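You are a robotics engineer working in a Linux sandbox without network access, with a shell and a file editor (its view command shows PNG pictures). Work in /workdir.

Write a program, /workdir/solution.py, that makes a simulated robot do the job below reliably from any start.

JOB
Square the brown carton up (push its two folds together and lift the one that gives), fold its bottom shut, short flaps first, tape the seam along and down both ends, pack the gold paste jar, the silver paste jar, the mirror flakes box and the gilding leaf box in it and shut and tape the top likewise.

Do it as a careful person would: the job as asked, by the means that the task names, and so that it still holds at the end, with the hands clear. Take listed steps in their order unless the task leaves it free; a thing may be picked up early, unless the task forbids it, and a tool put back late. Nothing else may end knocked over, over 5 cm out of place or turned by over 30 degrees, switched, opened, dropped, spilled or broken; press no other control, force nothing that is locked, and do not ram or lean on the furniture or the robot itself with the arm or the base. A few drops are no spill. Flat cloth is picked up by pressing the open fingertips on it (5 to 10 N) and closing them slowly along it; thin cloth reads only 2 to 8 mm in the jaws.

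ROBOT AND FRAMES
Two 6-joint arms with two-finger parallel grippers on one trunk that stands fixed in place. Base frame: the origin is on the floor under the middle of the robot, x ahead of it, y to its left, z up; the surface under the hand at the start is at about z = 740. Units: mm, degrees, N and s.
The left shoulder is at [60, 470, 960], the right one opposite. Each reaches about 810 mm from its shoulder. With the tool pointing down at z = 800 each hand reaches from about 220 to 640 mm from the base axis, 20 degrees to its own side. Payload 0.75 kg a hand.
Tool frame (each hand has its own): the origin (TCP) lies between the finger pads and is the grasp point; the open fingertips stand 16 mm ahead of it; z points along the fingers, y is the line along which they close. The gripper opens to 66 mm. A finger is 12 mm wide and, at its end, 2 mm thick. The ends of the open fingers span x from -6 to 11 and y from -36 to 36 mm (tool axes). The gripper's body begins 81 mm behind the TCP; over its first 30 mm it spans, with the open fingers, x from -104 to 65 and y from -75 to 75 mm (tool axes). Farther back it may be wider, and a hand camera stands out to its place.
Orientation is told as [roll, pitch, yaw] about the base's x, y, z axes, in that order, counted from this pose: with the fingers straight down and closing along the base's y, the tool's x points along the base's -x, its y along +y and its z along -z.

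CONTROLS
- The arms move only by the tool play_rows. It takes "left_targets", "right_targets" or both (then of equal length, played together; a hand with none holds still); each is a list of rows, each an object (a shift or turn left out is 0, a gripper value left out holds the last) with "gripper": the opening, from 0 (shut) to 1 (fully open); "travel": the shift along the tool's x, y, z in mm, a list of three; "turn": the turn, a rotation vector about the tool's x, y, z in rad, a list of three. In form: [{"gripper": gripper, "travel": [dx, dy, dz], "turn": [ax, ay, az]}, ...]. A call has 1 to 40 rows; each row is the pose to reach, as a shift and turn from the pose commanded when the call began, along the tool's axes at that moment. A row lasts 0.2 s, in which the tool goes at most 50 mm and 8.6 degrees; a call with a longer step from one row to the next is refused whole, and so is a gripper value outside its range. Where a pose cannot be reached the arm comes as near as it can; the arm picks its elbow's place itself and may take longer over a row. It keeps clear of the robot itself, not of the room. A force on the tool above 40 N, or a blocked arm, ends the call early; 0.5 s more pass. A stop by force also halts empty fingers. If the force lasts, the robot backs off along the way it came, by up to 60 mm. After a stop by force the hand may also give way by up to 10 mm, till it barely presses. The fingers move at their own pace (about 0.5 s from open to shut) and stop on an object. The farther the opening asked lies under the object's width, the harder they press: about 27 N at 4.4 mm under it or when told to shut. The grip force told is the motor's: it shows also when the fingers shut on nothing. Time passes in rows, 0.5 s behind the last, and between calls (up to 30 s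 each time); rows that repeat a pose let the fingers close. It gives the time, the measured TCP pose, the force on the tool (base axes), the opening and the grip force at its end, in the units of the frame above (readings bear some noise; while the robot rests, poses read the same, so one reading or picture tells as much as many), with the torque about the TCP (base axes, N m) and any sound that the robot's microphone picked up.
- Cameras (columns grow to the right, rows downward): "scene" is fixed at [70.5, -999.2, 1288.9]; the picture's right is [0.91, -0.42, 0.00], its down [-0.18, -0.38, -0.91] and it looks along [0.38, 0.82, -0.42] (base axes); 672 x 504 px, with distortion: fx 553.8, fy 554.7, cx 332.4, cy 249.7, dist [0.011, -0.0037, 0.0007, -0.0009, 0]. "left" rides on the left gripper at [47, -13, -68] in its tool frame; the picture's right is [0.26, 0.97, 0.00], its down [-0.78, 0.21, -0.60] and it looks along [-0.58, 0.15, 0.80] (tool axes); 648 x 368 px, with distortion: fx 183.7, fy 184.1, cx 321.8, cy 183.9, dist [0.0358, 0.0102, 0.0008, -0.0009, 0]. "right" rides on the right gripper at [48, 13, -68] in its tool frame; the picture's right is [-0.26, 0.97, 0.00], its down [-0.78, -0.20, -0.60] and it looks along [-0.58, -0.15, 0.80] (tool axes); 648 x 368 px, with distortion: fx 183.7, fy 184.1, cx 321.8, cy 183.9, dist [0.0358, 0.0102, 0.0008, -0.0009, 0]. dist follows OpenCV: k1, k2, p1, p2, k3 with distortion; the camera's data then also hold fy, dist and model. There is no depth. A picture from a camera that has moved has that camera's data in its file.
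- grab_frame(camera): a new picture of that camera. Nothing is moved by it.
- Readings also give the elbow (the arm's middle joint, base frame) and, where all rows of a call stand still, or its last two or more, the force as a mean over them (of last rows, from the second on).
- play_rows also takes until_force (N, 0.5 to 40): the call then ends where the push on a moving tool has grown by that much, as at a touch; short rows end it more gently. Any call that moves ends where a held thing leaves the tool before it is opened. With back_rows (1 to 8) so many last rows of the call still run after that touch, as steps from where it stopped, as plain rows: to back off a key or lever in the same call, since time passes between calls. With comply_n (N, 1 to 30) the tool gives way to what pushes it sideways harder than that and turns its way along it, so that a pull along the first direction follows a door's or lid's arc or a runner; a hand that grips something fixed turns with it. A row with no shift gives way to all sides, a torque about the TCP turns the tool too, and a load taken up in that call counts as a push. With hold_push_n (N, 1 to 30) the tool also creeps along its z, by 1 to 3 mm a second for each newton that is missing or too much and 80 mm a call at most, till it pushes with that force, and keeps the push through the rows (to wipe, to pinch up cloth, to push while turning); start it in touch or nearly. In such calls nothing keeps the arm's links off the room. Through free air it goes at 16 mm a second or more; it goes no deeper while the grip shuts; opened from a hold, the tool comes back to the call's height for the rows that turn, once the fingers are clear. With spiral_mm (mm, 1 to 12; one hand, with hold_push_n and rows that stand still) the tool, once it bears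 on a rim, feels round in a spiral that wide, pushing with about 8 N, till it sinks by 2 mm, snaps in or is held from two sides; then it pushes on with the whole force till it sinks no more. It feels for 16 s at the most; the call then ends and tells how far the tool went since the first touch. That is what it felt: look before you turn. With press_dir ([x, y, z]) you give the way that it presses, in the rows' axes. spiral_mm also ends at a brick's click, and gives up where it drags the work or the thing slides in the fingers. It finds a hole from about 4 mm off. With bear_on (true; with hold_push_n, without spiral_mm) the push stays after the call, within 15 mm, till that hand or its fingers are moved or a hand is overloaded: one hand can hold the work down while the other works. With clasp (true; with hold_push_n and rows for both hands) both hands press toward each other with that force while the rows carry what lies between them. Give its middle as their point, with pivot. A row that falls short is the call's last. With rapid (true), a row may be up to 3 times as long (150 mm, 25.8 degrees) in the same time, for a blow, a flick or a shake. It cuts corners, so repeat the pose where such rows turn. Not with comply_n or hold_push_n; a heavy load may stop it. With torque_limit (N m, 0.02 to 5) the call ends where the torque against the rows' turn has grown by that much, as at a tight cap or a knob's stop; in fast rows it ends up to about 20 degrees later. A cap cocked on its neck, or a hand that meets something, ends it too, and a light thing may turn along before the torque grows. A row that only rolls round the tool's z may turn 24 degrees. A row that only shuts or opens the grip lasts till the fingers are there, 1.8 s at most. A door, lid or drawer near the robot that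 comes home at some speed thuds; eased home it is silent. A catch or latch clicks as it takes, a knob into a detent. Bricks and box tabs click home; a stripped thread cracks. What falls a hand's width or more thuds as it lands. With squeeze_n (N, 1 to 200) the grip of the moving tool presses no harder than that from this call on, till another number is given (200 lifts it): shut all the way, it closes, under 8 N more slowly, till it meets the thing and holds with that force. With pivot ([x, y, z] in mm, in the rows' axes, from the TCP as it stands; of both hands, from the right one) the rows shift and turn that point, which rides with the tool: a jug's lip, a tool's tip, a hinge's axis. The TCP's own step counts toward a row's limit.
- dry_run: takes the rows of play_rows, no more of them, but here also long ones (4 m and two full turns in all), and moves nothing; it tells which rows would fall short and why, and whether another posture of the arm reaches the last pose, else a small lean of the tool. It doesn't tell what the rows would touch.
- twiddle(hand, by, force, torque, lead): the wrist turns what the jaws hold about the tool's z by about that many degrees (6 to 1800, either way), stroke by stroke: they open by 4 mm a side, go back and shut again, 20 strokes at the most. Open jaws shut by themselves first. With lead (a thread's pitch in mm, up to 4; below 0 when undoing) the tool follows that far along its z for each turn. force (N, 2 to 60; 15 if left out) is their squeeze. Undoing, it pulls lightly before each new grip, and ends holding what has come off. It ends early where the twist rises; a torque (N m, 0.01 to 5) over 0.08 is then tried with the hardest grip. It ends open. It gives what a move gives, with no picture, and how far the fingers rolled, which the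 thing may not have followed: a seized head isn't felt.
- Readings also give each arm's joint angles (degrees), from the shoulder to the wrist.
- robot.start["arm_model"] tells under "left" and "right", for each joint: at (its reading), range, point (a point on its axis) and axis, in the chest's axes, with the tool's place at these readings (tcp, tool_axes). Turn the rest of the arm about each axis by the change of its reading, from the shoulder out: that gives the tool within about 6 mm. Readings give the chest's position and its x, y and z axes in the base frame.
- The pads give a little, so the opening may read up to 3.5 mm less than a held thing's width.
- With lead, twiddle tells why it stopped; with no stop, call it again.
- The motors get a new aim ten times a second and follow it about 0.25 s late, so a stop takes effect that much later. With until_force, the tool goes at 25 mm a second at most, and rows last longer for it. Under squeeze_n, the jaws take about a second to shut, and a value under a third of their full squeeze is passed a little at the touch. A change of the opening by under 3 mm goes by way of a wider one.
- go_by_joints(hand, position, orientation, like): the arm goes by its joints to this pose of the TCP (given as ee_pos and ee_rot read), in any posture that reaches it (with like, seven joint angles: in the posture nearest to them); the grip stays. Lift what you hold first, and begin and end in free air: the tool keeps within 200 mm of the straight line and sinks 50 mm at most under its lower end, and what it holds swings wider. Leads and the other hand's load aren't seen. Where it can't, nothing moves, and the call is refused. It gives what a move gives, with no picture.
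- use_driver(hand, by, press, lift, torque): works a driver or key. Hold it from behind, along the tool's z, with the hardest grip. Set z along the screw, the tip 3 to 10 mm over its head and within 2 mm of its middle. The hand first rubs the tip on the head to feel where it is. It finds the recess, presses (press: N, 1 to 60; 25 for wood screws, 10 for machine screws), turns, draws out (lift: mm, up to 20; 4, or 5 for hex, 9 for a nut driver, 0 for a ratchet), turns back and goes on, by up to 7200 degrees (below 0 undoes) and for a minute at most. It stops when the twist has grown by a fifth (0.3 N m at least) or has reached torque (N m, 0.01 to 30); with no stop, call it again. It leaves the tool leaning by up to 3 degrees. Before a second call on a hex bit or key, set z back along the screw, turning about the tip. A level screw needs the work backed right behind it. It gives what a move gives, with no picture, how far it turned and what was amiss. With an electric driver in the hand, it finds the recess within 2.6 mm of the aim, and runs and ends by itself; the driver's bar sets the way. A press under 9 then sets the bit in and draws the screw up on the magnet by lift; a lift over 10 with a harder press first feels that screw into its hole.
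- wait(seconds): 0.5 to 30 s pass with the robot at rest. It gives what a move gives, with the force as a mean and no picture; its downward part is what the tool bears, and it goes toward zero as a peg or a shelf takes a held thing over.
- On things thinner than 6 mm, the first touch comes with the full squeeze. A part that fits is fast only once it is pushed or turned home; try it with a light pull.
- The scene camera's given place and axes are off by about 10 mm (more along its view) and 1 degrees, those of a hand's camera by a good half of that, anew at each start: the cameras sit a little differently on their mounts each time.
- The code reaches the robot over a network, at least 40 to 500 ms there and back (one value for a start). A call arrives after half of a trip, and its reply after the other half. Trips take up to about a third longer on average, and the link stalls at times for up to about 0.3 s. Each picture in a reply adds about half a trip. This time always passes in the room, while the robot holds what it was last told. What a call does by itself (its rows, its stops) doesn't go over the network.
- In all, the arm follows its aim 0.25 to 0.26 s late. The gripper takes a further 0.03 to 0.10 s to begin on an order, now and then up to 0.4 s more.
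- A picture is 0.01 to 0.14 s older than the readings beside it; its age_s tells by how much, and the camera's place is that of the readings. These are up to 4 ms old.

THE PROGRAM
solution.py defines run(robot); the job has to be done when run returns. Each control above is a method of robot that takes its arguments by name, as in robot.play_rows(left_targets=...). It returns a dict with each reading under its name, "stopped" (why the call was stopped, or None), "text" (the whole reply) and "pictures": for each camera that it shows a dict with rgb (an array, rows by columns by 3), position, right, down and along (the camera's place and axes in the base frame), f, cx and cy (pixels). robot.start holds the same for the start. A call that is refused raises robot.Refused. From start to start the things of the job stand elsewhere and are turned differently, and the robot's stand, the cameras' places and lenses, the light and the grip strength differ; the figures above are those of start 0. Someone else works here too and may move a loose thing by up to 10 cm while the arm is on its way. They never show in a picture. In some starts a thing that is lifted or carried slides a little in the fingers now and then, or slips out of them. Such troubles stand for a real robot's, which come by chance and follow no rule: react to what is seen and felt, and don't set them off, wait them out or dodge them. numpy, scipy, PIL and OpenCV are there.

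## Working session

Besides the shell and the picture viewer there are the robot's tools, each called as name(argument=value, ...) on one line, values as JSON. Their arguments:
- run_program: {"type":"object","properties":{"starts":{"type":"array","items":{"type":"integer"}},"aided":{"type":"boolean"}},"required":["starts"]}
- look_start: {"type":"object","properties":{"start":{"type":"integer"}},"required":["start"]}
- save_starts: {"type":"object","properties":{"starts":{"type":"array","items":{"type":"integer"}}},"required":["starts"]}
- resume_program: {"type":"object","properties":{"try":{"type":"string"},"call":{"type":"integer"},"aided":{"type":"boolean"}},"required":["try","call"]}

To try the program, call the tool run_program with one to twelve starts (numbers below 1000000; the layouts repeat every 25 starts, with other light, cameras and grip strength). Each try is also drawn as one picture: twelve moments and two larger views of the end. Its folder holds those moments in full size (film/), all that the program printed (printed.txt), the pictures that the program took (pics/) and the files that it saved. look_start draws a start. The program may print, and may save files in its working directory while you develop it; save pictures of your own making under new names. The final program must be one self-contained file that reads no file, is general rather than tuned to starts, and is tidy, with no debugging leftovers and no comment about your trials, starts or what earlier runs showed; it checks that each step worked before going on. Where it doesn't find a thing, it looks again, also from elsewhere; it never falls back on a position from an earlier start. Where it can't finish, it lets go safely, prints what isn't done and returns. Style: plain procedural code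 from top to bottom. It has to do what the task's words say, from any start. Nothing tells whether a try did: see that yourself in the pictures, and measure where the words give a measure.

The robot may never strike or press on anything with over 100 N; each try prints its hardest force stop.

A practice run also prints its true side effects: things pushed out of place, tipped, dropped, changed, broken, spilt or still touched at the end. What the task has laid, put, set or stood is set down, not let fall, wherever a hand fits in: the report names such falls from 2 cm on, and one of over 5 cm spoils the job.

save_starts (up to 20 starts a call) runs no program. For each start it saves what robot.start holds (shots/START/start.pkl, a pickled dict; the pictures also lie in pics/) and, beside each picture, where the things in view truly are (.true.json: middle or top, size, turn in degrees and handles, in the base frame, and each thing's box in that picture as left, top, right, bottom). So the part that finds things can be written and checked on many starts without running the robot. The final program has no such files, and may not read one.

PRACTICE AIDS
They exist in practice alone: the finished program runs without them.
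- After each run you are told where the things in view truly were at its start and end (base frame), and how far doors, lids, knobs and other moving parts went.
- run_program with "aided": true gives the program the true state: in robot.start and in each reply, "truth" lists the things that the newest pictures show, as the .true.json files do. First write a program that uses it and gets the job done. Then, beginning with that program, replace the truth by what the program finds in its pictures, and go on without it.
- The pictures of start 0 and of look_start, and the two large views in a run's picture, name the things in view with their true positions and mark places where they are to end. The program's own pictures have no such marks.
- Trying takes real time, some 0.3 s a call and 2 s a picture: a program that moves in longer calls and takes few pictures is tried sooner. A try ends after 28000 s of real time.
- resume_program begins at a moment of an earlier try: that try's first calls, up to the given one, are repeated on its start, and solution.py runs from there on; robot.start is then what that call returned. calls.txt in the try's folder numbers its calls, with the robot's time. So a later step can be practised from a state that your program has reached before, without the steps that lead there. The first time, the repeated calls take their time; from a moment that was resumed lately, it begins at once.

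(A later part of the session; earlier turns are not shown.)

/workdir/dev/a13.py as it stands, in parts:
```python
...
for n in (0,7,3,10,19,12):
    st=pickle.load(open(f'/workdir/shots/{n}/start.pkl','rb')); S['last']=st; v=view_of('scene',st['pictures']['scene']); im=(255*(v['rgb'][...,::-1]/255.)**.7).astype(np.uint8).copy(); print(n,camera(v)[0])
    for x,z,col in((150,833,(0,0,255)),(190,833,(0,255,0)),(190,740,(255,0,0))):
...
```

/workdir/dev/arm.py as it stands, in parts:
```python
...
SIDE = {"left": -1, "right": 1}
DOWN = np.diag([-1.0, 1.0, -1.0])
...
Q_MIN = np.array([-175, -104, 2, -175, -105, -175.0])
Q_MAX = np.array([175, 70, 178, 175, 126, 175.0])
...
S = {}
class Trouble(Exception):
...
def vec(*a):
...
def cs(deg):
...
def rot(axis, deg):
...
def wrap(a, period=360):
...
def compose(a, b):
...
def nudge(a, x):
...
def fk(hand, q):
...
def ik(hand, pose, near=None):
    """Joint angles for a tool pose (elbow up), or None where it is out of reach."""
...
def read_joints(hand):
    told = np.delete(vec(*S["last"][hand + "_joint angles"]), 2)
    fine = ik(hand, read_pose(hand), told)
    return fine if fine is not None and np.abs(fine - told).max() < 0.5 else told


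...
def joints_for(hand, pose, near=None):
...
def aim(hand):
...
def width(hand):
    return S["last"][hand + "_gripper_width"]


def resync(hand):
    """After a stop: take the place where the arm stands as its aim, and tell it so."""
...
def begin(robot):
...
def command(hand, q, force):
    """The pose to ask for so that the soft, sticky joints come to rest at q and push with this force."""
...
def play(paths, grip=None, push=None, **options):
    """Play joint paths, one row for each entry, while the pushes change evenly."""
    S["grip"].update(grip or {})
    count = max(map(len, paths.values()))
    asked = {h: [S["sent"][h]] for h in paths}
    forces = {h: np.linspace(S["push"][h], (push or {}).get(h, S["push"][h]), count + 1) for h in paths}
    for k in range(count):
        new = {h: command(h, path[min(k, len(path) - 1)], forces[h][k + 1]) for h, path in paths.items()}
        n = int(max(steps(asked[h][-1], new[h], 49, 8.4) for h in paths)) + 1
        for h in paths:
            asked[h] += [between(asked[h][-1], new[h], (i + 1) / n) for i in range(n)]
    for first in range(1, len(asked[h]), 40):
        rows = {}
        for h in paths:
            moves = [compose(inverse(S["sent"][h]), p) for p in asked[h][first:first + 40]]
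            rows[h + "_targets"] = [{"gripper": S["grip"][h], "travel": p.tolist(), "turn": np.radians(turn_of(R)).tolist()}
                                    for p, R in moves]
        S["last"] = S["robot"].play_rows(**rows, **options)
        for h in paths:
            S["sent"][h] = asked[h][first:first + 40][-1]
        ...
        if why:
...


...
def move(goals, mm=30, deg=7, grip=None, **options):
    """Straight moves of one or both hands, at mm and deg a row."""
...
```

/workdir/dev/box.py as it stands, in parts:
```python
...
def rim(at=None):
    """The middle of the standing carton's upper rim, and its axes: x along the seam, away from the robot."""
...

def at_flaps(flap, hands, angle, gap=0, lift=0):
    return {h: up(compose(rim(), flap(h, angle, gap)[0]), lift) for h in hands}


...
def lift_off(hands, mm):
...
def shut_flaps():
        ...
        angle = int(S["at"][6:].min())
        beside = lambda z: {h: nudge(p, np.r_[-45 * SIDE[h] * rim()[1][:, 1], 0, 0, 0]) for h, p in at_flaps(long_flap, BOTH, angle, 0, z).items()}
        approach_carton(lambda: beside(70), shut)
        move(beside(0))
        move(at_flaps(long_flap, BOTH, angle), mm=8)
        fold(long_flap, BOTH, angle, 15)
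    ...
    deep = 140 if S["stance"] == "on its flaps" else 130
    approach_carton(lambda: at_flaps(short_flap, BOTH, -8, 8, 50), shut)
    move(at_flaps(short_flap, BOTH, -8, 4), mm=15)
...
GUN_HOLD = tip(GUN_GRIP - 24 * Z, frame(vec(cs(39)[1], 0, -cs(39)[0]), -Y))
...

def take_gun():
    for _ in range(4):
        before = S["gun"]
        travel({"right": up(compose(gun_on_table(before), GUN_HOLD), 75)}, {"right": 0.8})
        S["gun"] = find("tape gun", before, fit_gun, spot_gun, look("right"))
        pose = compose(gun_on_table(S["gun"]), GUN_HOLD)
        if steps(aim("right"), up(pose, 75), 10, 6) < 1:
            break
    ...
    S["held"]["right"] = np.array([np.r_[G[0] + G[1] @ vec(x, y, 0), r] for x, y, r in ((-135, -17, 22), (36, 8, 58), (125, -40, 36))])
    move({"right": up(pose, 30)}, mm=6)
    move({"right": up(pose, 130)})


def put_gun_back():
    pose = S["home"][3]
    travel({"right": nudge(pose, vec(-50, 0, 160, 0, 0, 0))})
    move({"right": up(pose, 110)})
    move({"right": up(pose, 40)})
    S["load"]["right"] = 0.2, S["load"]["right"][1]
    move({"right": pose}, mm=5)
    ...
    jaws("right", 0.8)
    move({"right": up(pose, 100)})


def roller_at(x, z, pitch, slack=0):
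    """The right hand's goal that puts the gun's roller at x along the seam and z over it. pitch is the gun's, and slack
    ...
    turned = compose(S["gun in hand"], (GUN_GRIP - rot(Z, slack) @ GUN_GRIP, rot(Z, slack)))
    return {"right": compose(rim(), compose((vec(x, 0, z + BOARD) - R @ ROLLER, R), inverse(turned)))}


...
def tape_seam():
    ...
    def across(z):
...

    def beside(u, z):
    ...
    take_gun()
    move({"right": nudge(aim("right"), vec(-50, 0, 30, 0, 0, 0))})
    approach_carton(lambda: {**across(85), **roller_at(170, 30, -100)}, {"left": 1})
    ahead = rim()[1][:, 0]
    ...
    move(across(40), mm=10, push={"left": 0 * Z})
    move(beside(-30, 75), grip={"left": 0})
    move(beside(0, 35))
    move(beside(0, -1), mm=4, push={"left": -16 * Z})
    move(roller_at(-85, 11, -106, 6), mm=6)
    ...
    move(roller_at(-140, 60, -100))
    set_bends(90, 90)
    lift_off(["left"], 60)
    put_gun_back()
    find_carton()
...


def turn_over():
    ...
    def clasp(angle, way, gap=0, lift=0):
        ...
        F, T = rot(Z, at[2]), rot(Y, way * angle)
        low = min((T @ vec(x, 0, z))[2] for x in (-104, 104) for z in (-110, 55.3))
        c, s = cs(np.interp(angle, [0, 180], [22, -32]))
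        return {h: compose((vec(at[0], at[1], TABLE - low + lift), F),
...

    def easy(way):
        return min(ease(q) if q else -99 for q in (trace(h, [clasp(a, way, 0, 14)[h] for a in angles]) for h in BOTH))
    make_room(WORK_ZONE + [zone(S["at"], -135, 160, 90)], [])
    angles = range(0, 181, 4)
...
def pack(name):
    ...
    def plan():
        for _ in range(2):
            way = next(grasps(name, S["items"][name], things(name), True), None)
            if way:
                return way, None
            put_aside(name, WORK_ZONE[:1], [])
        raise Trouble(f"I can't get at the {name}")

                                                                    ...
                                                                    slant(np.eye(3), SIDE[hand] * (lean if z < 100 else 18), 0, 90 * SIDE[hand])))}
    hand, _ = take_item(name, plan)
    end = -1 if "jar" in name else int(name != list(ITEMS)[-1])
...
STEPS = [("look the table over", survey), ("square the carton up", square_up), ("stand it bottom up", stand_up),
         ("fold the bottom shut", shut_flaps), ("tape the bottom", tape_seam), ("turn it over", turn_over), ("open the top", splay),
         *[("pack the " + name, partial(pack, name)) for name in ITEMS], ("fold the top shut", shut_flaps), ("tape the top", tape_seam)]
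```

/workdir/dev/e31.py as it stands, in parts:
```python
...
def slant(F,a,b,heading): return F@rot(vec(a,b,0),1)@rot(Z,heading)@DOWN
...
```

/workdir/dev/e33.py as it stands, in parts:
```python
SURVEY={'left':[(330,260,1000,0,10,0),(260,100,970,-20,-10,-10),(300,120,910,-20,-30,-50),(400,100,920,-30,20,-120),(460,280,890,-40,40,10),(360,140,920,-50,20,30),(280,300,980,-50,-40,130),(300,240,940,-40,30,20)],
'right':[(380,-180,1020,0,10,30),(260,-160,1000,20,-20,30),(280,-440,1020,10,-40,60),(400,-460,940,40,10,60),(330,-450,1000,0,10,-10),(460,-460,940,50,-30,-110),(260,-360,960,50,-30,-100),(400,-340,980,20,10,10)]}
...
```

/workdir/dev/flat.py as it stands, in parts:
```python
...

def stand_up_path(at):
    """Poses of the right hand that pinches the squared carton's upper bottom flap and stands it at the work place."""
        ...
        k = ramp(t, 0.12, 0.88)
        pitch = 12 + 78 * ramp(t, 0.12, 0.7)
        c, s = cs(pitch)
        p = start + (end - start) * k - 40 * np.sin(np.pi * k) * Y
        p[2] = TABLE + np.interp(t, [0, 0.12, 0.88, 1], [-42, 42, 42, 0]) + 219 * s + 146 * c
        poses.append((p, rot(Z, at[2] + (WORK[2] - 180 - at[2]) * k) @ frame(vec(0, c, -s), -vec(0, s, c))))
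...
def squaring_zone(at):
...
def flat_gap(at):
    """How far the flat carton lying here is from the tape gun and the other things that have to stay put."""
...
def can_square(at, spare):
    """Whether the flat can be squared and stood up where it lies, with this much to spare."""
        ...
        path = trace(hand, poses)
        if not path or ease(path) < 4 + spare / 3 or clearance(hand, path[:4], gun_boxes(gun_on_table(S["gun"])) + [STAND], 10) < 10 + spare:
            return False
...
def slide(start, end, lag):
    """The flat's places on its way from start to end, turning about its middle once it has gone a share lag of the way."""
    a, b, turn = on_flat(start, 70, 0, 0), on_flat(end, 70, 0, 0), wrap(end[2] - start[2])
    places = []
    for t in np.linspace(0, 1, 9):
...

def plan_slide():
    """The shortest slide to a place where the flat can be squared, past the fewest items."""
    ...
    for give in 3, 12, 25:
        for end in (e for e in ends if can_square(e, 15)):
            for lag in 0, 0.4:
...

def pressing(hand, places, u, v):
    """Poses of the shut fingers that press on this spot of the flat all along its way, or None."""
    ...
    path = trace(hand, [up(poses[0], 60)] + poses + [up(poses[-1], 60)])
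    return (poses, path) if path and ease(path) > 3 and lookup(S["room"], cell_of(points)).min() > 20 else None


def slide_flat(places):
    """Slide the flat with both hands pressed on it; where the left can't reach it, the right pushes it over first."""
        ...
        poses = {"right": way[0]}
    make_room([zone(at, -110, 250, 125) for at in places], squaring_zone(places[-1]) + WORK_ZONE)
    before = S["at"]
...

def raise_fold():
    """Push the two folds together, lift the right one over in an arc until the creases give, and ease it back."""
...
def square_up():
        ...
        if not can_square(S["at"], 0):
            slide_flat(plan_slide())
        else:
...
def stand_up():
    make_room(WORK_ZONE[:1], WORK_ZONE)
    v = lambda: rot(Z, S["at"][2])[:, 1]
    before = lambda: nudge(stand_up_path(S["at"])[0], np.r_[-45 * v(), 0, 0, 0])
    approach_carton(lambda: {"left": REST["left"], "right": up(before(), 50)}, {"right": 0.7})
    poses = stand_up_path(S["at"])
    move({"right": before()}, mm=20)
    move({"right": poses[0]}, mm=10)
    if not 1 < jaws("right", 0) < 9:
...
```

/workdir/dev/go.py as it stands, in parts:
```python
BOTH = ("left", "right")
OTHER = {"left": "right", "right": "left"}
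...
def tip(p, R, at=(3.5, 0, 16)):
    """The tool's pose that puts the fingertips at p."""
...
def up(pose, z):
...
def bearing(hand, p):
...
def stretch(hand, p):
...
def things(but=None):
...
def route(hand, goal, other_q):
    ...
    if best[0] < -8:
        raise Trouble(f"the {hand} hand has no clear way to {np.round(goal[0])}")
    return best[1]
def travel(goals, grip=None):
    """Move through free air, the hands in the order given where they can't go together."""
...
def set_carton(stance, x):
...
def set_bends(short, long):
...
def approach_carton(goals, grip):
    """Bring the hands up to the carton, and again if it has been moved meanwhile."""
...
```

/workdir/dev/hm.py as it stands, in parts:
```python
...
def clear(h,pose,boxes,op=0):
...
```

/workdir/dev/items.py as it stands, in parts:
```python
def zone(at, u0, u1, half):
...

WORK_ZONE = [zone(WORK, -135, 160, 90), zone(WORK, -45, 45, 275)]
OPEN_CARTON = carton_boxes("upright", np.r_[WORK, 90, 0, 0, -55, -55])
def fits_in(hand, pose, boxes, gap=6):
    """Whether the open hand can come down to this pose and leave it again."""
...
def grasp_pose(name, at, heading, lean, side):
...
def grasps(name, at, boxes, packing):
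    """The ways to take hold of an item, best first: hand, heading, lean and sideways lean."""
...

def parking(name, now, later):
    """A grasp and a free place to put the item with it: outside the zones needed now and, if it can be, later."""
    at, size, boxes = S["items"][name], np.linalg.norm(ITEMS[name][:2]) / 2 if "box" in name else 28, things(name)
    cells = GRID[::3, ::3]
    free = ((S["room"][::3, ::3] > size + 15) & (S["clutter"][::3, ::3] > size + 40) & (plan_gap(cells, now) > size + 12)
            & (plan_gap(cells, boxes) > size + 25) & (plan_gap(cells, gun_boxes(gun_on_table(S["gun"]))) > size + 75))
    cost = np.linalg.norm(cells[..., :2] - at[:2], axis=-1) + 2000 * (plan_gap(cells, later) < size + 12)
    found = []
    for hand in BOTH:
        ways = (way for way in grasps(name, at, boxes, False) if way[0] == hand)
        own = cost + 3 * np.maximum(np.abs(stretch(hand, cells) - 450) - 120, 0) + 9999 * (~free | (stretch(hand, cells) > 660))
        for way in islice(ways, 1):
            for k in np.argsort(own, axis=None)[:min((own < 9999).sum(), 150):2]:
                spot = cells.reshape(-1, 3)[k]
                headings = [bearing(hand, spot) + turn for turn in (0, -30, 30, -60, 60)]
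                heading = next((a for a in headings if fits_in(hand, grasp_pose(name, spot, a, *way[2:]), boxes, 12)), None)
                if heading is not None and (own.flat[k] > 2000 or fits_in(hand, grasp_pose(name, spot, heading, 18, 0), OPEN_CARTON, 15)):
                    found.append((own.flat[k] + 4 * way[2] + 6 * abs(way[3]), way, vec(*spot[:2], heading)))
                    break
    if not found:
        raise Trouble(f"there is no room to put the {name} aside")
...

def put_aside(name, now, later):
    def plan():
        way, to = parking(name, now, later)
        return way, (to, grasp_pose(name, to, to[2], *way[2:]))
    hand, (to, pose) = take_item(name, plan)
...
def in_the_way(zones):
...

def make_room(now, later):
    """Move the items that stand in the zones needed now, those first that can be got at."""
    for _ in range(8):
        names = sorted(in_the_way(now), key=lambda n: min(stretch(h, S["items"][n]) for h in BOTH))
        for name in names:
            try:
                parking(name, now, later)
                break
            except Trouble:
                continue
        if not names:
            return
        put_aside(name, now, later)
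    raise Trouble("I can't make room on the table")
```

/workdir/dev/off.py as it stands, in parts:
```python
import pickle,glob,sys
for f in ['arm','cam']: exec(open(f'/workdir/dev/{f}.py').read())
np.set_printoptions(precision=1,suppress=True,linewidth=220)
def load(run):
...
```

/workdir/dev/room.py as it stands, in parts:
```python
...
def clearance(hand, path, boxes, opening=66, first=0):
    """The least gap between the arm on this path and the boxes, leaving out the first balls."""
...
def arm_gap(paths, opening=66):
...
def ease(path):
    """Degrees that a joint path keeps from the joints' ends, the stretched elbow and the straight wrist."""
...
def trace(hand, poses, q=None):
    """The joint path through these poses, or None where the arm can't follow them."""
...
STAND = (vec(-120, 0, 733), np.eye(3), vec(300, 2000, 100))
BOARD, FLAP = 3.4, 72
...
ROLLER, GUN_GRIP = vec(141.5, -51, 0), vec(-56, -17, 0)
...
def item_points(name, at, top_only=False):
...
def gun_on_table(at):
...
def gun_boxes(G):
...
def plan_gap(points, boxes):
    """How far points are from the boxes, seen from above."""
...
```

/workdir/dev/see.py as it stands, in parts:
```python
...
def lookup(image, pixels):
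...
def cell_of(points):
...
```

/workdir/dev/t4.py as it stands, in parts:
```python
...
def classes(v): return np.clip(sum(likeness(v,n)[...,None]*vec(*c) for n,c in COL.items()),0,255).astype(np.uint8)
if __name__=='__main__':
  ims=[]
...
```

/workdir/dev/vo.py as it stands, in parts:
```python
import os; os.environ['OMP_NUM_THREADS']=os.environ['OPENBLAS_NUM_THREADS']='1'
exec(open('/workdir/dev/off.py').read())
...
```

```bash
cd /workdir/dev; grep -n "pack(" e30.py e31.py | tail -4 | cut -c1-220; cat > mock2.py <<'E'
"""kinematic dry run of the whole job with ideal vision: mock2.py [starts]"""
import os; os.environ['OMP_NUM_THREADS']=os.environ['OPENBLAS_NUM_THREADS']='1'
import sys,pickle,time,traceback,copy,glob
from multiprocessing import Pool
for f in 'arm cam room see go items flat box'.split(): exec(compile(open(f'/workdir/dev/{f}.py').read(),f'/workdir/dev/{f}.py','exec'))
np.set_printoptions(precision=0,suppress=True,linewidth=200)
W={int(k.split('start')[1])%25:w for f in sorted(glob.glob('/workdir/v/w*.pkl')) for k,w in pickle.load(open(f,'rb')).items()}
OUT=[]; where=lambda:'>'.join(f'{f.name}' for f in traceback.extract_stack() if f.filename[-7:] in('flat.py','tems.py','/box.py') or f.name in('travel','look_at'))[-40:]+':%d'%[f.lineno for f in traceback.extract_stack() if f.filename[-7:] in('flat.py','tems.py','/box.py')][-1]
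class M:
    def __init__(s,n): s.start=pickle.load(open(f'/workdir/shots/{n}/start.pkl','rb')); s.r=dict(s.start,stopped=None,heard='rip snap'); s.n=0; s.pics=0
    def done(s):
        for h in S['aim']:
            q=S['aim'][h]-S['offset'][h]; p,R=fk(h,q); s.r[h+'_joint angles']=list(np.insert(q,2,0))
            s.r[h+'_ee_pos']=list(p); s.r[h+'_ee_rot']=list(Rot.from_matrix(R@DOWN).as_euler('xyz',degrees=True))
        return dict(s.r)
    def play_rows(s,**k):
        w=where(); s.n+=1
        for h in SIDE:
            q=np.delete(s.r[h+'_joint angles'],2); jump=0
            for row in k.get(h+'_targets',[]):
                q1=ik(h,compose(S['sent'][h],(np.array(row['travel']),rot(np.degrees(row['turn']),1))),q)
                if q1 is None: OUT.append(f'unreach {h} {w}'); break
                if row is not k[h+'_targets'][0]: jump=max(jump,np.abs(q1-q).max())
                q=q1
                if row['gripper'] or not S['holds'][h]: s.r[h+'_gripper_width']=max(66*row['gripper'],48 if 'take_item' in w else 21 if 'take_gun' in w else 3 if 'stand_up' in w else 0)
            if jump>24: OUT.append(f'jump{jump:.0f} {h} {w}')
        s.r['time_s']+=.8+.2*max(len(k.get(h+'_targets',[])) for h in SIDE); return s.done()
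    def go_by_joints(s,**k): return s.done()
    def wait(s,seconds): s.r['time_s']+=seconds; return s.done()
def look(*n): S['robot'].pics+=len(n); return [0]
def fit_carton(x,v,wide=1): return x,1
def find(what,at,*a): return at
play0=play
def play(paths,*a,**k):
    w=where(); full={h:paths.get(h,[S['aim'][h]]) for h in SIDE}; g=arm_gap(full,30)
    if g<5: OUT.append(f'arms{g:.0f} {w}')
    for h,p in paths.items():
        op=66*S['grip'][h]; c=clearance(h,p,[STAND],op)
        if c<8: OUT.append(f'stand{c:.0f} {h} {w}')
        c=clearance(h,p,things(),op) if 'travel' in w else clearance(h,p,things('carton'),op,12) if 'item' not in w and 'aside' not in w else 99
        if c<4: OUT.append(f'near{c:.0f} {h} {w}')
        q=np.array(p); e=min((q-Q_MIN).min(),(Q_MAX-q).min())
        if e<2: OUT.append(f'limit{e:.0f} {h} {w}')
    play0(paths,*a,**k)
for nm in('put_aside','slide_flat','raise_fold'):
    def mk(nm,f):
        def g(*a):
            b=copy.deepcopy(S['items']); f(*a); OUT.append(f"[{a[0][:3]} {S['home'][0][0]} {b[a[0]][:2]}>{S['items'][a[0]][:2]}]" if nm=='put_aside' else f"[{nm[:5]} {S['at'][:3]}]")
        return g
    globals()[nm]=mk(nm,globals()[nm])
def job(n):
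    OUT.clear(); t=time.time(); m=M(n); begin(m); S.update(copy.deepcopy(W[n])); set_carton('lying',np.r_[W[n]['flat'],2.2])
    for h,p in SURVEY.items(): resync(h); S['aim'][h]=joints_for(h,(vec(*p[-1][:3]),slant(np.eye(3),*p[-1][3:]))); S['sent'][h]=command(h,S['aim'][h],0*Z)
    S['last']=m.done()
    try:
        for name,f in STEPS[1:]: f()
    except Trouble as e: OUT.append(f'TROUBLE {name}: {e} '+str([(f.name,f.lineno) for f in traceback.extract_tb(e.__traceback__)][1:5]))
    except Exception: OUT.append(traceback.format_exc()[-600:])
    return f"L{n} cpu{time.time()-t:.0f} sim{m.r['time_s']:.0f} calls{m.n} pics{m.pics}",list(dict.fromkeys(OUT))
if __name__=='__main__':
    seen=set()
    for h,o in Pool(2).imap(job,[int(a) for a in sys.argv[1:]] or sorted(W)):
        print(h,'; '.join(x for x in o if x not in seen).replace('.',''),flush=True); seen|=set(o)
E
python3 mock2.py 5 19
```

```text
e30.py:16:def pack(o,F,n,u,w,lp,lg,push,h='left'):
e30.py:52:    pack(o,F,'mirror flakes box',19,15,14,0,1); pack(o,F,'gilding leaf box',0,15,14,14,0); shot('left')
e31.py:16:def pack(o,F,n,u,w,lp,lg,push,h='left'):
L5 cpu2 sim121 calls54 pics22 [gil r [ 559 -101]>[ 630 -250]]; stand5 left square_up>slide_flat:108; stand-5 left square_up>slide_flat:109; stand-2 left square_up>slide_flat:111; [slide [430 -60 -90]]; [raise [430 -60 -90]]; [sil l [276 121]>[570 185]]; stand-4 right stand_up:170; stand2 right stand_up:171; TROUBLE fold the bottom shut: the right hand has no clear way to [ 536  -14 1003] [('shut_flaps', 64), ('approach_carton', 191), ('travel', 68), ('route', 59)]
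L19 cpu4 sim0 calls0 pics0 TROUBLE square the carton up: there is no room to square the carton [('square_up', 157), ('plan_slide', 76)]
```

```bash
cd /workdir/dev; python3 - <<'E'
s=open('flat.py').read()
s=s.replace("pitch = 12 + 78 * ramp","pitch = 18 + 72 * ramp").replace("[-42, 42, 42, 0]","[-51, 42, 42, 0]")
s=s.replace('''    v = lambda: rot(Z, S["at"][2])[:, 1]
    before = lambda: nudge(stand_up_path(S["at"])[0], np.r_[-45 * v(), 0, 0, 0])
''','''    before = lambda: tip(*stand_up_path(S["at"])[0], (0, 0, 48))
''').replace('0.7)\n        move({"right": before','0.9)\n        move({"right": before').replace('{"right": 0.7})','{"right": 0.9})')
s=s.replace('''    return (poses, path) if path and ease(path) > 3 and lookup(S["room"], cell_of(points)).min() > 20 else None''','''    if path and ease(path) > 3 and lookup(S["room"], cell_of(points)).min() > 20 and clearance(hand, path[1::2], [STAND], 0) > 15:
        return poses, path''')
open('flat.py','w').write(s)
s=open('go.py').read()
s=s.replace('''no clear way to {np.round(goal[0])}")''','''no clear way to {np.round(goal[0])} {best[0]:.0f} {clearance(hand, path[-1:], things(), opening):.0f} {arm_gap({hand: path[-1:], OTHER[hand]: [other_q]}, opening):.0f} {arm_gap({hand: path[:1], OTHER[hand]: [other_q]}, opening):.0f}")''')
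open('go.py','w').write(s)
E
python3 mock2.py 5 19
```

```text
L5 cpu1 sim105 calls47 pics16 [sil l [276 121]>[570 185]]; [raise [ 347 -121  -85]]; [gil r [ 559 -101]>[ 570 -205]];        ~~~~~^^^^^^^^^^^^^^^^^^^^^^^^^^^^^^^
  File "/workdir/dev/gopy", line 59, in route
    raise Trouble(f"the {hand} hand has no clear way to {npround(goal[0])} {best[0]:0f} {clearance(hand, path[-1:], things(), opening):0f} {arm_gap({hand: path[-1:], OTHER[hand]: [other_q]}, opening):0f} {arm_gap({hand: path[:1], OTHER[hand]: [other_q]}, opening):0f}")
                                                                                                                                ^^^^^^^
UnboundLocalError: cannot access local variable 'opening' where it is not associated with a value

L19 cpu2 sim52 calls27 pics10 [sil l [321 166]>[615 290]]; [gol r [463 108]>[ 630 -175]]; [slide [410  80 -78]]; TROUBLE square the carton up: there is no room to put the mirror flakes box aside [('square_up', 160), ('make_room', 127), ('g', 48), ('put_aside', 101)]
```

```bash
cd /workdir/dev; python3 - <<'E'
s=open('go.py').read()
a=s.index(' {best[0]:.0f} {clearance'); b=s.index('")',a)
s=s[:a]+' {best[0]:.0f}'+s[b:]
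open('go.py','w').write(s)
s=open('box.py').read()
s=s.replace('''def at_flaps(flap, hands, angle, gap=0, lift=0):
    return {h: up(compose(rim(), flap(h, angle, gap)[0]), lift) for h in hands}''','''def at_flaps(flap, hands, angle, gap=0, lift=0, aside=0):
    return {h: compose(rim(), nudge(flap(h, angle, gap)[0], vec(0, -SIDE[h] * aside, lift, 0, 0, 0))) for h in hands}''')
a=s.index('        beside = lambda z'); b=s.index('        move(at_flaps(long_flap, BOTH, angle), mm=8)')
s=s[:a]+'''        approach_carton(lambda: at_flaps(long_flap, BOTH, angle, 0, 70, 45), shut)
        move(at_flaps(long_flap, BOTH, angle, 0, 0, 45))
'''+s[b:]
s=s.replace("at_flaps(short_flap, BOTH, -8, 8, 50)","at_flaps(short_flap, BOTH, -8, 14, 15, 45)")
open('box.py','w').write(s)
s=open('flat.py').read()
s=s.replace("[STAND], 10) < 10 + spare","[STAND], 10) < 4 + spare").replace("can_square(e, 15)","can_square(e, 12)")
open('flat.py','w').write(s)
E
python3 mock2.py
```

```text
L3 cpu3 sim118 calls58 pics41 [gol l [373 -47]>[525 200]]; [slide [ 348 -217  -28]]; TROUBLE square the carton up: the carton won't stay square [('square_up', 162)]
L5 cpu2 sim186 calls76 pics26 [sil l [276 121]>[570 185]]; [raise [ 347 -121  -85]]; [gil r [ 559 -101]>[ 570 -205]]; arms2 shut_flaps:81; arms4 shut_flaps>fold:37; TROUBLE tape the bottom: the right hand has no clear way to [ 545  -40 1149] -999 [('tape_seam', 163), ('approach_carton', 191), ('travel', 68), ('route', 59)]
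L8 cpu2 sim95 calls45 pics16 [slide [ 411 -160  -91]]; [gol r [438  64]>[ 585 -250]]; [raise [ 411 -160  -91]]; [sil r [329  91]>[ 375 -355]]; TROUBLE stand it bottom up: there is no room to put the mirror flakes box aside [('stand_up', 166), ('make_room', 127), ('g', 48), ('put_aside', 101)]
L11 cpu3 sim189 calls73 pics30 [gol l [430 135]>[585 290]]; [slide [ 410  -20 -104]]; [raise [ 410  -20 -104]]; jump54 right tape_seam>take_gun:126
L14 cpu2 sim228 calls93 pics34 [mir r [300 -34]>[ 600 -280]]; [slide [ 404 -140  -85]]; [gil r [447  39]>[ 600 -175]]; [raise [ 404 -140  -85]]; [gol r [291  87]>[ 375 -340]]
L15 cpu2 sim197 calls83 pics32 [gol l [310  99]>[300 200]]; [sil l [410  68]>[360 260]]; stand5 right tape_seam>take_gun:112; stand5 right tape_seam>take_gun:114; stand5 right tape_seam>take_gun:116; stand5 right tape_seam>take_gun:118; stand5 right tape_seam>take_gun:125; stand6 right tape_seam>take_gun:126; jump80 right tape_seam>take_gun:126
L17 cpu2 sim219 calls93 pics34 [gil r [432 -74]>[ 600 -190]]; [slide [ 410 -180  -90]]; [mir r [387  74]>[ 600 -310]]; [sil l [479  53]>[600 140]]; [raise [ 410 -180  -90]]
L18 cpu1 sim92 calls45 pics16 [gol r [350 -65]>[ 675 -295]]; [sil r [ 471 -103]>[ 705 -430]]; [slide [ 412 -166  -62]]; [raise [ 412 -166  -62]]; TROUBLE stand it bottom up: there is no room to put the gilding leaf box aside [('stand_up', 166), ('make_room', 127), ('g', 48), ('put_aside', 101)]
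L19 cpu2 sim183 calls73 pics30 [slide [ 410  -40 -104]]; [gol l [463 108]>[360 245]]; [raise [ 410  -40 -104]]; jump28 right tape_seam>take_gun:126
L21 cpu2 sim18 calls10 pics2 [mir l [410 168]>[615 260]]; TROUBLE square the carton up: there is no room to put the gilding leaf box aside [('square_up', 158), ('g', 48), ('slide_flat', 104), ('make_room', 127)]
L22 cpu2 sim221 calls93 pics34 [slide [ 450 -120  -90]]; [mir r [428  64]>[ 645 -295]]; [raise [ 450 -120  -90]]; [sil l [334  85]>[540 170]]; [gil l [551  74]>[360 155]]; jump32 right tape_seam>take_gun:126
L23 cpu2 sim241 calls103 pics36 [gol r [311 -76]>[ 675 -310]]; [mir l [425 -71]>[420  50]]; [slide [ 451 -123  -75]]; [mir r [420  50]>[ 405 -460]]; [raise [ 451 -123  -75]]; [sil r [316  92]>[ 375 -325]]
```

```bash
cd /workdir/dev; python3 - <<'E'
s=open('flat.py').read()
a=s.index('def plan_slide'); b=s.index('def pressing'); c=s.index('def slide_flat'); d=s.index('    make_room([zone(at, -110')
s=s[:a]+s[b:c]+'''def pressing_both(places):
    """The best pair of such poses for both hands, or None."""
    spots = [(u, v) for u in (-70, -20, 20, 70, 120, 170, 210) for v in (-85, 0, 85)]
    ways = {h: {s: way for s in spots for way in [pressing(h, places, *s)] if way} for h in BOTH}
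    pairs = [(min(ease(a[1]), ease(b[1]), 15) + min(np.hypot(i[0] - j[0], i[1] - j[1]), 240) / 15 - abs(i[1] + j[1]) / 40, a, b)
             for i, a in ways["left"].items() for j, b in ways["right"].items() if np.hypot(i[0] - j[0], i[1] - j[1]) > 140]
    pairs.sort(key=lambda pair: -pair[0])
    return next(({"left": a[0], "right": b[0]} for _, a, b in pairs if arm_gap({"left": a[1], "right": b[1]}, 0) > 20), None)


def plan_slide():
    """The shortest slide toward a place where the flat can be squared. Turning it takes both hands; where the left
    can't reach it yet, the right brings it over without turning it."""
    def clear(places):
        return min(map(flat_gap, places)) > min(flat_gap(at), 18) - give
    at = S["at"][:3]
    ends = [vec(x, y, yaw) for x in range(370, 480, 20) for y in range(-200, 81, 20) for yaw in (-104, -90, -78)]
    ends.sort(key=lambda e: np.linalg.norm(e[:2] - at[:2]) + 2 * abs(wrap(e[2] - at[2])) + 100 * len(in_the_way(squaring_zone(e))))
    for give in 3, 12, 25:
        for end in (e for e in ends if can_square(e, 12)):
            for places in slide(at, end, 0), slide(at, end, 0.5):
                poses = clear(places) and pressing_both(places)
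                if poses:
                    return places, poses
            over = slide(at, places[4], 0)
            way = clear(places) and pressing("right", over, 98, 0)
            if way and (can_square(over[-1], 12) or pressing_both(slide(over[-1], end, 0))):
                return over, {"right": way[0]}
    raise Trouble("there is no room to square the carton")


def slide_flat(places, poses):
'''+s[d:]
s=s.replace("slide_flat(plan_slide())","slide_flat(*plan_slide())").replace("wrap(end[2] - start[2])\n","np.clip(wrap(end[2] - start[2]), -125, 125)\n")
s=s.replace("make_room(WORK_ZONE[:1], WORK_ZONE)","make_room(WORK_ZONE[:1], WORK_ZONE)")
open('flat.py','w').write(s)
s=open('items.py').read()
s=s.replace("WORK_ZONE = [zone(WORK, -135, 160, 90), zone(WORK, -45, 45, 275)]","WORK_ZONE = [zone(WORK, -118, 118, 88), zone(WORK, -175, 190, 42), zone(WORK, -42, 42, 275)]")
a=s.index('def parking'); b=s.index('    if not found:')
s=s[:a]+'''def parking(name, now, later):
    """A grasp and a free place to put the item with it: outside the zones needed now and, if it can be, later."""
    at, boxes, found = S["items"][name], things(name), []
    for hand in BOTH:
        way = next((way for way in grasps(name, at, boxes, False) if way[0] == hand), None)
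        cells = GRID[::2, ::2][stretch(hand, GRID[::2, ::2]) < 665]
        spots = np.vstack([np.c_[cells[:, :2], bearing(hand, cells.T) + turn] for turn in (0, -25, 25, -50, 50)])
        half = 20 * ("box" in name) * np.c_[np.transpose(cs(spots[:, 2])), 0 * spots[:, 2]]
        ends = np.stack([spots - half, spots + half])
        free = ((lookup(S["room"], cell_of(ends)) > 28) & (lookup(S["clutter"], cell_of(ends)) > 65) & (plan_gap(ends, now) > 42)
                & (plan_gap(ends, boxes) > 46) & (plan_gap(ends, gun_boxes(gun_on_table(S["gun"]))) > 100)).all(0)
        cost = (np.linalg.norm(spots[:, :2] - at[:2], axis=1) + 2000 * (plan_gap(ends, later) < 42).any(0)
                + 3 * np.maximum(np.abs(stretch(hand, spots) - 450) - 120, 0) + 2 * np.abs(spots[:, 2] - bearing(hand, spots.T)))
        for k in np.flatnonzero(free)[np.argsort(cost[free])][::1 + free.sum() // 600] if way else []:
            spot = spots[k]
            if fits_in(hand, grasp_pose(name, spot, spot[2], *way[2:]), boxes, 10) and (
                    cost[k] > 2000 or fits_in(hand, grasp_pose(name, spot, spot[2], 24, 0), OPEN_CARTON, 15)):
                found.append((cost[k] + 4 * way[2] + 6 * abs(way[3]), way, spot))
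                break
'''+s[b:]
open('items.py','w').write(s)
s=open('box.py').read()
s=s.replace('''    move({"right": up(pose, 30)}, mm=6)
    move({"right": up(pose, 130)})
''','''    move({"right": up(pose, 50)}, mm=7)
''').replace('''    move({"right": nudge(aim("right"), vec(-50, 0, 30, 0, 0, 0))})
    approach_carton(lambda: {**across(85), **roller_at(170, 30, -100)}, {"left": 1})''','''    approach_carton(lambda: {**across(85), **roller_at(160, -25, -100, aside=60)}, {"left": 1})''')
s=s.replace("def roller_at(x, z, pitch, slack=0):","def roller_at(x, z, pitch, slack=0, aside=0):").replace("vec(x, 0, z + BOARD) - R @ ROLLER","vec(x, -aside, z + BOARD) - R @ ROLLER")
s=s.replace('''    travel({"right": nudge(pose, vec(-50, 0, 160, 0, 0, 0))})
    move({"right": up(pose, 110)})
    move({"right": up(pose, 40)})
''','''    travel({"right": up(pose, 55)})
    move({"right": up(pose, 35)}, mm=8)
''')
s=s.replace('''def take_gun():
''','''def gun_grasp(at):
    """The hand on the gun's handle; a little askew where the wrist needs it, which the jaws put right by turning the gun."""
    for skew in 0, 4, -4, 8, -8, 12, -12:
        pose = compose(gun_on_table(at), tip(GUN_GRIP - 24 * Z, rot(Z, skew) @ GUN_HOLD[1]))
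        path = trace("right", [up(pose, z) for z in range(0, 61, 10)])
        if path and ease(path) > 4:
            return pose
    raise Trouble("I can't reach the tape gun")


def take_gun():
''').replace('up(compose(gun_on_table(before), GUN_HOLD), 75)','up(gun_grasp(before), 62)').replace('pose = compose(gun_on_table(S["gun"]), GUN_HOLD)','pose = gun_grasp(S["gun"])').replace('up(pose, 75), 10, 6','up(pose, 62), 10, 6')
s=s.replace(", 0, 14)",", 0, 42)").replace('[zone(S["at"], -135, 160, 90)]','[zone(S["at"], -110, 110, 80)]')
open('box.py','w').write(s)
s=open('mock2.py').read()
s=s.replace("    play0(paths,*a,**k)","    if os.environ.get('V') and os.environ['V'] in w: OUT.append(f'\\n{w} '+str({h[0]:(len(p),p[-1]) for h,p in paths.items()}).replace('array',''))\n    play0(paths,*a,**k)")
open('mock2.py','w').write(s)
E
python3 mock2.py
```

```text
L3 cpu6 sim327 calls132 pics46 [gol l [373 -47]>[310 170]]; [slide [ 348 -197  -28]]; [mir l [455 -37]>[550 190]]; [slide [ 410 -180  -90]]; [raise [ 410 -180  -90]]; arms2 shut_flaps:81; arms4 shut_flaps>fold:37; jump94 left tape_seam:190; [sil r [570 -45]>[ 550 -190]]; TROUBLE turn it over: there is no room to put the gilding leaf box aside [('turn_over', 228), ('make_room', 127), ('g', 49), ('put_aside', 101)]
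L5 cpu6 sim682 calls274 pics82 [sil l [276 121]>[300 170]]; [raise [ 347 -121  -85]]; jump81 left tape_seam:190; [gil r [ 559 -101]>[ 560 -200]]; jump136 left tape_seam:190; jump75 left tape_seam>look_at>travel:211
L8 cpu2 sim94 calls45 pics16 [slide [ 411 -160  -91]]; [gol l [438  64]>[560 110]]; [raise [ 411 -160  -91]]; [sil r [329  91]>[ 490 -360]]; TROUBLE stand it bottom up: there is no room to put the mirror flakes box aside [('stand_up', 170), ('make_room', 127), ('g', 49), ('put_aside', 101)]
L11 cpu8 sim704 calls283 pics88 [gol l [430 135]>[580 260]]; [slide [ 410  -20 -104]]; [raise [ 410  -20 -104]]; jump75 left tape_seam:190; [gil l [486 264]>[490 290]]; jump132 left tape_seam:190; arms4 tape_seam>put_gun_back>travel:140
L14 cpu10 sim714 calls299 pics92 [mir l [300 -34]>[530 140]]; [slide [ 404 -140  -85]]; [gil r [447  39]>[ 600 -250]]; [raise [ 404 -140  -85]]; [gol l [291  87]>[320 150]]; jump69 left tape_seam:190; [sil r [582 -75]>[ 560 -160]]; jump128 left tape_seam:190
L15 cpu5 sim281 calls114 pics38 [gol l [310  99]>[340 200]]; [sil l [410  68]>[520 280]]; stand8 right tape_seam>take_gun>travel:115; stand5 right tape_seam>take_gun:122; stand5 right tape_seam>take_gun:124; stand5 right tape_seam>take_gun:126; stand5 right tape_seam>take_gun:128; stand5 right tape_seam>take_gun:135; jump83 left tape_seam:190; stand6 right tape_seam>put_gun_back>travel:140; stand5 right tape_seam>put_gun_back:141; stand5 right tape_seam>put_gun_back:143; stand5 right tape_seam>put_gun_back:145; stand5 right tape_seam>put_gun_back:146
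L17 cpu8 sim726 calls301 pics92 [gil r [432 -74]>[ 600 -200]]; [mir l [387  74]>[530 140]]; [sil l [479  53]>[330 150]]; jump89 left tape_seam:190; jump77 left tape_seam>look_at>travel:211; near2 left ake_item>plan>put_aside>take_item>travel:42; [gol l [614  39]>[440 160]]
L18 cpu5 sim456 calls198 pics62 [gol r [350 -65]>[ 650 -260]]; [sil r [ 471 -103]>[ 690 -340]]; [slide [ 412 -166  -62]]; [raise [ 412 -166  -62]]; jump74 left tape_seam:190; TROUBLE pack the gilding leaf box: there is no room to put the gilding leaf box aside [('pack', 276), ('take_item', 40), ('plan', 270), ('g', 49)]
L19 cpu7 sim690 calls281 pics88 [slide [ 410  -40 -104]]; [gol l [463 108]>[460 300]]; [raise [ 410  -40 -104]]; jump25 right tape_seam>put_gun_back:146; [mir l [535 235]>[550 250]]; jump134 left tape_seam:190
L21 cpu12 sim697 calls297 pics92 [mir l [410 168]>[540 290]]; [gil l [525 179]>[580 190]]; [slide [410  80 -78]]; [gol l [311 220]>[280 250]]; [raise [410  80 -78]]; stand7 right tape_seam>take_gun>travel:115; stand4 right tape_seam>take_gun:122; stand4 right tape_seam>take_gun:124; stand4 right tape_seam>take_gun:126; stand4 right tape_seam>take_gun:128; stand4 right tape_seam>take_gun:135; jump78 left tape_seam:190; stand5 right tape_seam>put_gun_back>travel:140; stand4 right tape_seam>put_gun_back:141; stand4 right tape_seam>put_gun_back:143; stand4 right tape_seam>put_gun_back:145; stand4 right tape_seam>put_gun_back:146; [sil l [454 271]>[450 300]]; jump130 left tape_seam:190
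L22 cpu2 sim90 calls45 pics16 [slide [ 450 -120  -90]]; [mir l [428  64]>[550 180]]; [raise [ 450 -120  -90]]; [sil l [334  85]>[320 150]]; TROUBLE stand it bottom up: there is no room to put the gilding leaf box aside [('stand_up', 170), ('make_room', 127), ('g', 49), ('put_aside', 101)]
L23 cpu10 sim713 calls299 pics92 [gol l [311 -76]>[560 100]]; [mir r [425 -71]>[280   0]]; [slide [ 451 -123  -75]]; [raise [ 451 -123  -75]]; [sil r [316  92]>[ 570 -300]]; [mir r [280   0]>[ 480 -350]]; jump85 left tape_seam:190; jump135 left tape_seam:190
```

```bash
cd /workdir/dev; python3 - <<'E'
s=open('items.py').read()
s=s.replace(", zone(WORK, -42, 42, 275)]","]")
a=s.index('    if not found:'); b=s.index('def put_aside')
s=s[:a]+'''    return min(found, key=lambda f: f[0], default=None)


'''+s[b:]
s=s.replace('''        way, to = parking(name, now, later)
''','''        found = parking(name, now, later)
        if not found:
            raise Trouble(f"there is no room to put the {name} aside")
        _, way, to = found
''').replace('"""A grasp and a free place to put the item with it: outside the zones needed now and, if it can be, later."""','"""The cheapest grasp and free place to put an item aside: outside the zones needed now and, if it can be, later."""')
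a=s.index('def make_room')
s=s[:a]+'''def make_room(now, later):
    """Move the items out of the zones needed now. Those that will be in the way later, or hard to pack, go too if there is
    a place where they can stay; the ones farthest from the right hand have the least choice and go first."""
    for _ in range(9):
        urgent = in_the_way(now)
        awkward = [n for n, at in S["items"].items() if n in in_the_way(later) or not any(grasps(n, at, OPEN_CARTON, True))]
        for name in sorted(set(urgent + awkward), key=lambda n: -stretch("right", S["items"][n])):
            found = parking(name, now, later)
            if found and (name in urgent or found[0] < 2000):
                put_aside(name, now, later)
                break
        else:
            break
    if in_the_way(now):
        raise Trouble("I can't make room on the table")
'''
open('items.py','w').write(s)
s=open('flat.py').read()
s=s.replace("make_room(WORK_ZONE[:1], WORK_ZONE)","make_room(WORK_ZONE, [])")
open('flat.py','w').write(s)
s=open('box.py').read()
s=s.replace("(-110, 55.3)","(-92, 73.3)").replace("[22, -32]","[22, -37]").replace('''    make_room(WORK_ZONE + [zone(S["at"], -110, 110, 80)], [])\n''','')
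s=s.replace('''        for _ in range(2):
            way = next(grasps(name, S["items"][name], things(name), True), None)
            if way:
                return way, None
            put_aside(name, WORK_ZONE[:1], [])
''','''        if not any(grasps(name, S["items"][name], things(name), True)) and parking(name, WORK_ZONE, []):
            put_aside(name, WORK_ZONE, [])
        for upright in True, False:
            for way in grasps(name, S["items"][name], things(name), upright):
                return way, None
''')
open('box.py','w').write(s)
E
sed -i '/^from itertools/d' arm.py
python3 mock2.py | sed 's/stand[4-8] [^;]*;//g; s/jump[0-9]* left tape_seam:190;*//g'; V=tape_seam python3 mock2.py 5 | sed 's/tape_seam//; s/  */ /g' | tr '\n' ' ' | cut -c1-7000
```

```text
L3 cpu9 sim718 calls306 pics98 [gil l [463 131]>[490 180]]; [sil r [570 -45]>[ 590 -130]]; [mir l [455 -37]>[390 180]]; [gol l [373 -47]>[310 180]]; [slide [ 348 -197  -28]]; [slide [ 410 -180  -90]]; [raise [ 410 -180  -90]]; arms2 shut_flaps:81; arms4 shut_flaps>fold:37;  
L5 cpu7 sim680 calls274 pics82 [sil l [276 121]>[300 180]]; [gil r [ 559 -101]>[ 550 -190]]; [raise [ 347 -121  -85]];   jump75 left tape_seam>look_at>travel:211
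L8 cpu5 sim112 calls55 pics18 [gil r [ 602 -100]>[ 600 -280]]; [gol l [438  64]>[560 110]]; [sil r [329  91]>[ 580 -170]]; [slide [ 411 -160  -91]]; [raise [ 411 -160  -91]]; TROUBLE stand it bottom up: I can't make room on the table [('stand_up', 170), ('make_room', 130)]
L11 cpu7 sim684 calls273 pics86 [gol l [430 135]>[370 190]]; [slide [ 410  -20 -104]]; [raise [ 410  -20 -104]];   arms4 tape_seam>put_gun_back>travel:140
L14 cpu10 sim710 calls299 pics92 [sil r [582 -75]>[ 580 -230]]; [gil l [447  39]>[530 140]]; [gol l [291  87]>[320 150]]; [mir r [300 -34]>[ 610 -320]]; [slide [ 404 -140  -85]]; [raise [ 404 -140  -85]];  
L15 cpu8 sim674 calls287 pics90 [gil r [602 -21]>[ 560 -190]]; [sil l [410  68]>[370 200]]; [gol l [310  99]>[280 170]];             
L17 cpu9 sim728 calls301 pics92 [gol l [614  39]>[530 160]]; [sil l [479  53]>[440 160]]; [mir r [387  74]>[ 600 -200]]; [gil r [432 -74]>[ 650 -280]];  jump77 left tape_seam>look_at>travel:211
L18 cpu8 sim674 calls279 pics88 [sil r [ 471 -103]>[ 650 -260]]; [gol l [350 -65]>[520 110]]; [slide [ 412 -166  -62]]; [raise [ 412 -166  -62]];   jump60 left tape_seam>look_at>travel:211
L19 cpu7 sim675 calls271 pics86 [gol l [463 108]>[430 250]]; [slide [ 410  -40 -104]]; [raise [ 410  -40 -104]]; jump25 right tape_seam>put_gun_back:146; 
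L21 cpu9 sim682 calls287 pics90 [gil l [525 179]>[570 220]]; [gol l [311 220]>[280 250]]; [mir l [410 168]>[590 300]]; [slide [410  80 -78]]; [raise [410  80 -78]];             
L22 cpu9 sim721 calls291 pics90 [gil l [551  74]>[560 160]]; [mir l [428  64]>[380 180]]; [sil l [334  85]>[640 200]]; [slide [ 450 -120  -90]]; [raise [ 450 -120  -90]]; jump30 right tape_seam>put_gun_back:146
L23 cpu8 sim690 calls289 pics90 [sil l [316  92]>[520 110]]; [mir r [425 -71]>[ 270 -270]]; [gol r [311 -76]>[ 680 -360]]; [slide [ 451 -123  -75]]; [raise [ 451 -123  -75]];  
L5 cpu6 sim680 calls274 pics82 [sil l [276 121]>[300 180]]; [gil r [ 559 -101]>[ 550 -190]]; [raise [ 347 -121 -85]]; arms2 shut_flaps:81; arms4 shut_flaps>fold:37;  >take_gun>travel:115 {'r': (16, ([-27, 9, 149, 120, 22, 32]))};  >take_gun:122 {'r': (1, ([-27, 12, 149, 127, 24, 25]))};  >take_gun:124 {'r': (3, ([-27, 22, 148, 140, 31, 10]))};  >take_gun:126 {'r': (3, ([-27, 25, 148, 142, 33, 7]))};  >take_gun:128 {'r': (2, ([-27, 25, 148, 142, 33, 7]))};  >take_gun:135 {'r': (8, ([-27, 12, 149, 126, 24, 26]))};  >travel:170 {'l': (12, ([ 73, 22, 83, -51, 55, 81])), 'r': (44, ([ 33, 24, 61, 26, 59, -53]))};  :173 {'l': (14, ([ 73, 28, 90, -60, 48, 95]))};  :174 {'l': (4, ([ 73, 28, 90, -60, 48, 95]))};  :175 {'r': (4, ([ 38, 34, 50, 22, 58, -46]))};  :176 {'r': (3, ([ 40, 30, 57, 21, 54, -45]))};  :179 {'r': (11, ([ 43, 25, 64, 19, 51, -43]))};  :180 {'r': (9, ([ 43, 26, 58, 18, 56, -41]))};  :185 {'r': (8, ([ 43, 27, 52, 17, 60, -39]))};  :186 {'r': (10, ([ 42, 30, 44, 17, 65, -39]))};  :187 {'r': (6, ([ 43, 28, 47, 17, 64, -38]))};  :188 {'r': (16, ([ 51, 18, 63, 11, 56, -30]))};  :189 {'l': (5, ([ 73, 25, 88, -56, 51, 88]))};  :190 {'l': (11, ([ 38, 13, 107, -101, -46, 74]))}; jump81 left tape_seam:190;  :191 {'l':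 (2, ([ 36, 22, 102, -97, -46, 68]))};  :192 {'l': (9, ([ 36, 26, 104, -92, -46, 61]))};  :193 {'r': (22, ([ 68, 11, 74, -2, 52, -11]))};  :194 {'r': (14, ([ 95, 16, 83, -58, 57, 25]))};  :195 {'r': (7, ([ 98, 18, 84, -69, 62, 27]))};  :197 {'r': (6, ([100, 20, 82, -66, 63, 27]))};  :197 {'r': (5, ([101, 21, 83, -68, 63, 30]))};  :197 {'r': (5, ([102, 23, 85, -71, 63, 33]))};  :198 {'r': (5, ([101, 23, 87, -74, 63, 34]))};  :199 {'r': (6, ([101, 25, 89, -76, 62, 38]))};  :201 {'r': (4, ([ 97, 20, 89, -68, 57, 34]))};  :206 {'r': (3, ([ 94, 16, 86, -54, 52, 28]))};  :207 {'r': (6, ([72, 12, 62, -6, 62, -6]))};  >lift_off:46 {'l': (3, ([ 36, 19, 101, -101, -47, 74]))};  >put_gun_back>travel:140 {'r': (38, ([-27, 10, 149, 123, 23, 28]))};  >put_gun_back:141 {'r': (3, ([-27, 16, 149, 132, 27, 19]))};  >put_gun_back:143 {'r': (8, ([-27, 25, 148, 142, 33, 7]))};  >put_gun_back:145 {'r': (2, ([-27, 25, 148, 142, 33, 7]))};  >put_gun_back:146 {'r': (4, ([-27, -1, 148, 94, 19, 60]))};  >look_at>travel:211 {'l': (14, ([ 54, -11, 103, 2, 56, -3])), 'r': (13, ([ 53, -14, 107, 2, 56, -3]))};  >travel:170 {'l': (13, ([ 73, 27, 89, -58, 49, 92])), 'r': (42, ([ 33, 24, 74, 30, 47, -60]))};  :173 {'l': (14, ([ 73, 35, 93, -68, 44, 107]))};  :174 {'l': (4, ([ 73, 36, 93, -69, 43, 108]))};  :175 {'r': (4, ([ 38, 34, 63, 26, 46, -53]))};  :176 {'r': (3, ([ 40, 30, 69, 25, 42, -52]))};  :179 {'r': (11, ([ 43, 27, 75, 24, 39, -49]))};  :180 {'r': (10, ([ 43, 26, 71, 22, 43, -46]))};  :185 {'r': (8, ([ 43, 26, 68, 20, 47, -44]))};  :186 {'r': (10, ([ 42, 27, 62, 21, 51, -45]))};  :187 {'r': (6, ([ 43, 26, 64, 20, 50, -44]))};  :188 {'r': (16, ([ 51, 18, 77, 14, 43, -34]))};  :189 {'l': (5, ([ 73, 31, 92, -64, 46, 100]))};  :190 {'l': (11, ([ 38, 21, 111, -89, -45, 58]))}; jump136 left tape_seam:190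;  :191 {'l': (2, ([ 36, 30, 105, -87, -46, 54]))};  :192 {'l': (10, ([ 36, 35, 105, -82, -46, 47]))};  :193 {'r': (21, ([ 68, 11, 87, -3, 38, -10]))};  :194 {'r': (14, ([ 95, 19, 92, -65, 51, 38]))};  :195 {'r': (7, ([ 98, 23, 92, -75, 58, 39]))};  :197 {'r': (6, ([100, 24, 89, -72, 59, 40]))};  :197 {'r': (5, ([101, 26, 90, -74, 60, 42]))};  :197 {'r': (5, ([102, 28, 91, -77, 60, 45]))};  :198 {'r': (5, ([101, 29, 92, -80, 61, 46]))};  :199 {'r': (6, ([101, 31, 93, -82, 60, 50]))};  :201 {'r': (4, ([ 97, 25, 95, -76, 53, 47]))};  :206 {'r': (3, ([ 94, 20, 94, -63, 46, 41]))};  :207 {'r': (6, ([72, 10, 79, -7, 48, -4]))};  >lift_off:46 {'l': (3, ([ 36, 27, 104, -91, -46, 59]))};  >put_gun_back>travel:140 {'r': (37, ([-27, 10, 149, 123, 23, 28]))};  >look_at>travel:211 {'l': (13, ([ 54, -9, 113, 2, 45, -3])), 'r': (13, ([ 53, -13, 116, 2, 45, -3]))}; jump75 left tape_seam>look_at>travel:211 
```

```bash
cd /workdir/dev; python3 - <<'E'
s=open('box.py').read()
s=s.replace('''    move(beside(-30, 75), grip={"left": 0})
    move(beside(0, 35))
''','''    set_bends(90, 90)
    travel(beside(0, 35), {"left": 0})
''').replace('''    set_bends(90, 90)
    lift_off(["left"], 60)''','''    lift_off(["left"], 40)
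    travel({"left": REST["left"]})''').replace('up(pose, 100)})','up(pose, 62)})')
open('box.py','w').write(s)
E
python3 - <<'E'
exec(open('/workdir/dev/mock2.py').read().split("if __name__")[0])
n=8;m=M(n); begin(m); S.update(copy.deepcopy(W[n])); set_carton('lying',np.r_[W[n]['flat'],2.2])
nm='mirror flakes box'; at=S['items'][nm]; print(at,in_the_way(WORK_ZONE),list(grasps(nm,at,things(nm),False))[:3]); print(parking(nm,[],WORK_ZONE))
print(plan_gap(np.vstack([item_points(nm, at), at]), WORK_ZONE))
E
```

```text
[542.  42. 158.] ['gold paste jar', 'mirror flakes box', 'gilding leaf box', 'silver paste jar'] [('left', np.float64(337.9592019064571), 30, 0), ('left', np.float64(337.9592019064571), 15, -10), ('left', np.float64(337.9592019064571), 42, 0)]
(np.float64(2282.391257485008), ('left', np.float64(337.9592019064571), 30, 0), array([530.,  80., -40.]))
[ 70.  70.  24.  24.  34.  34. -12. -12.  26.]
```

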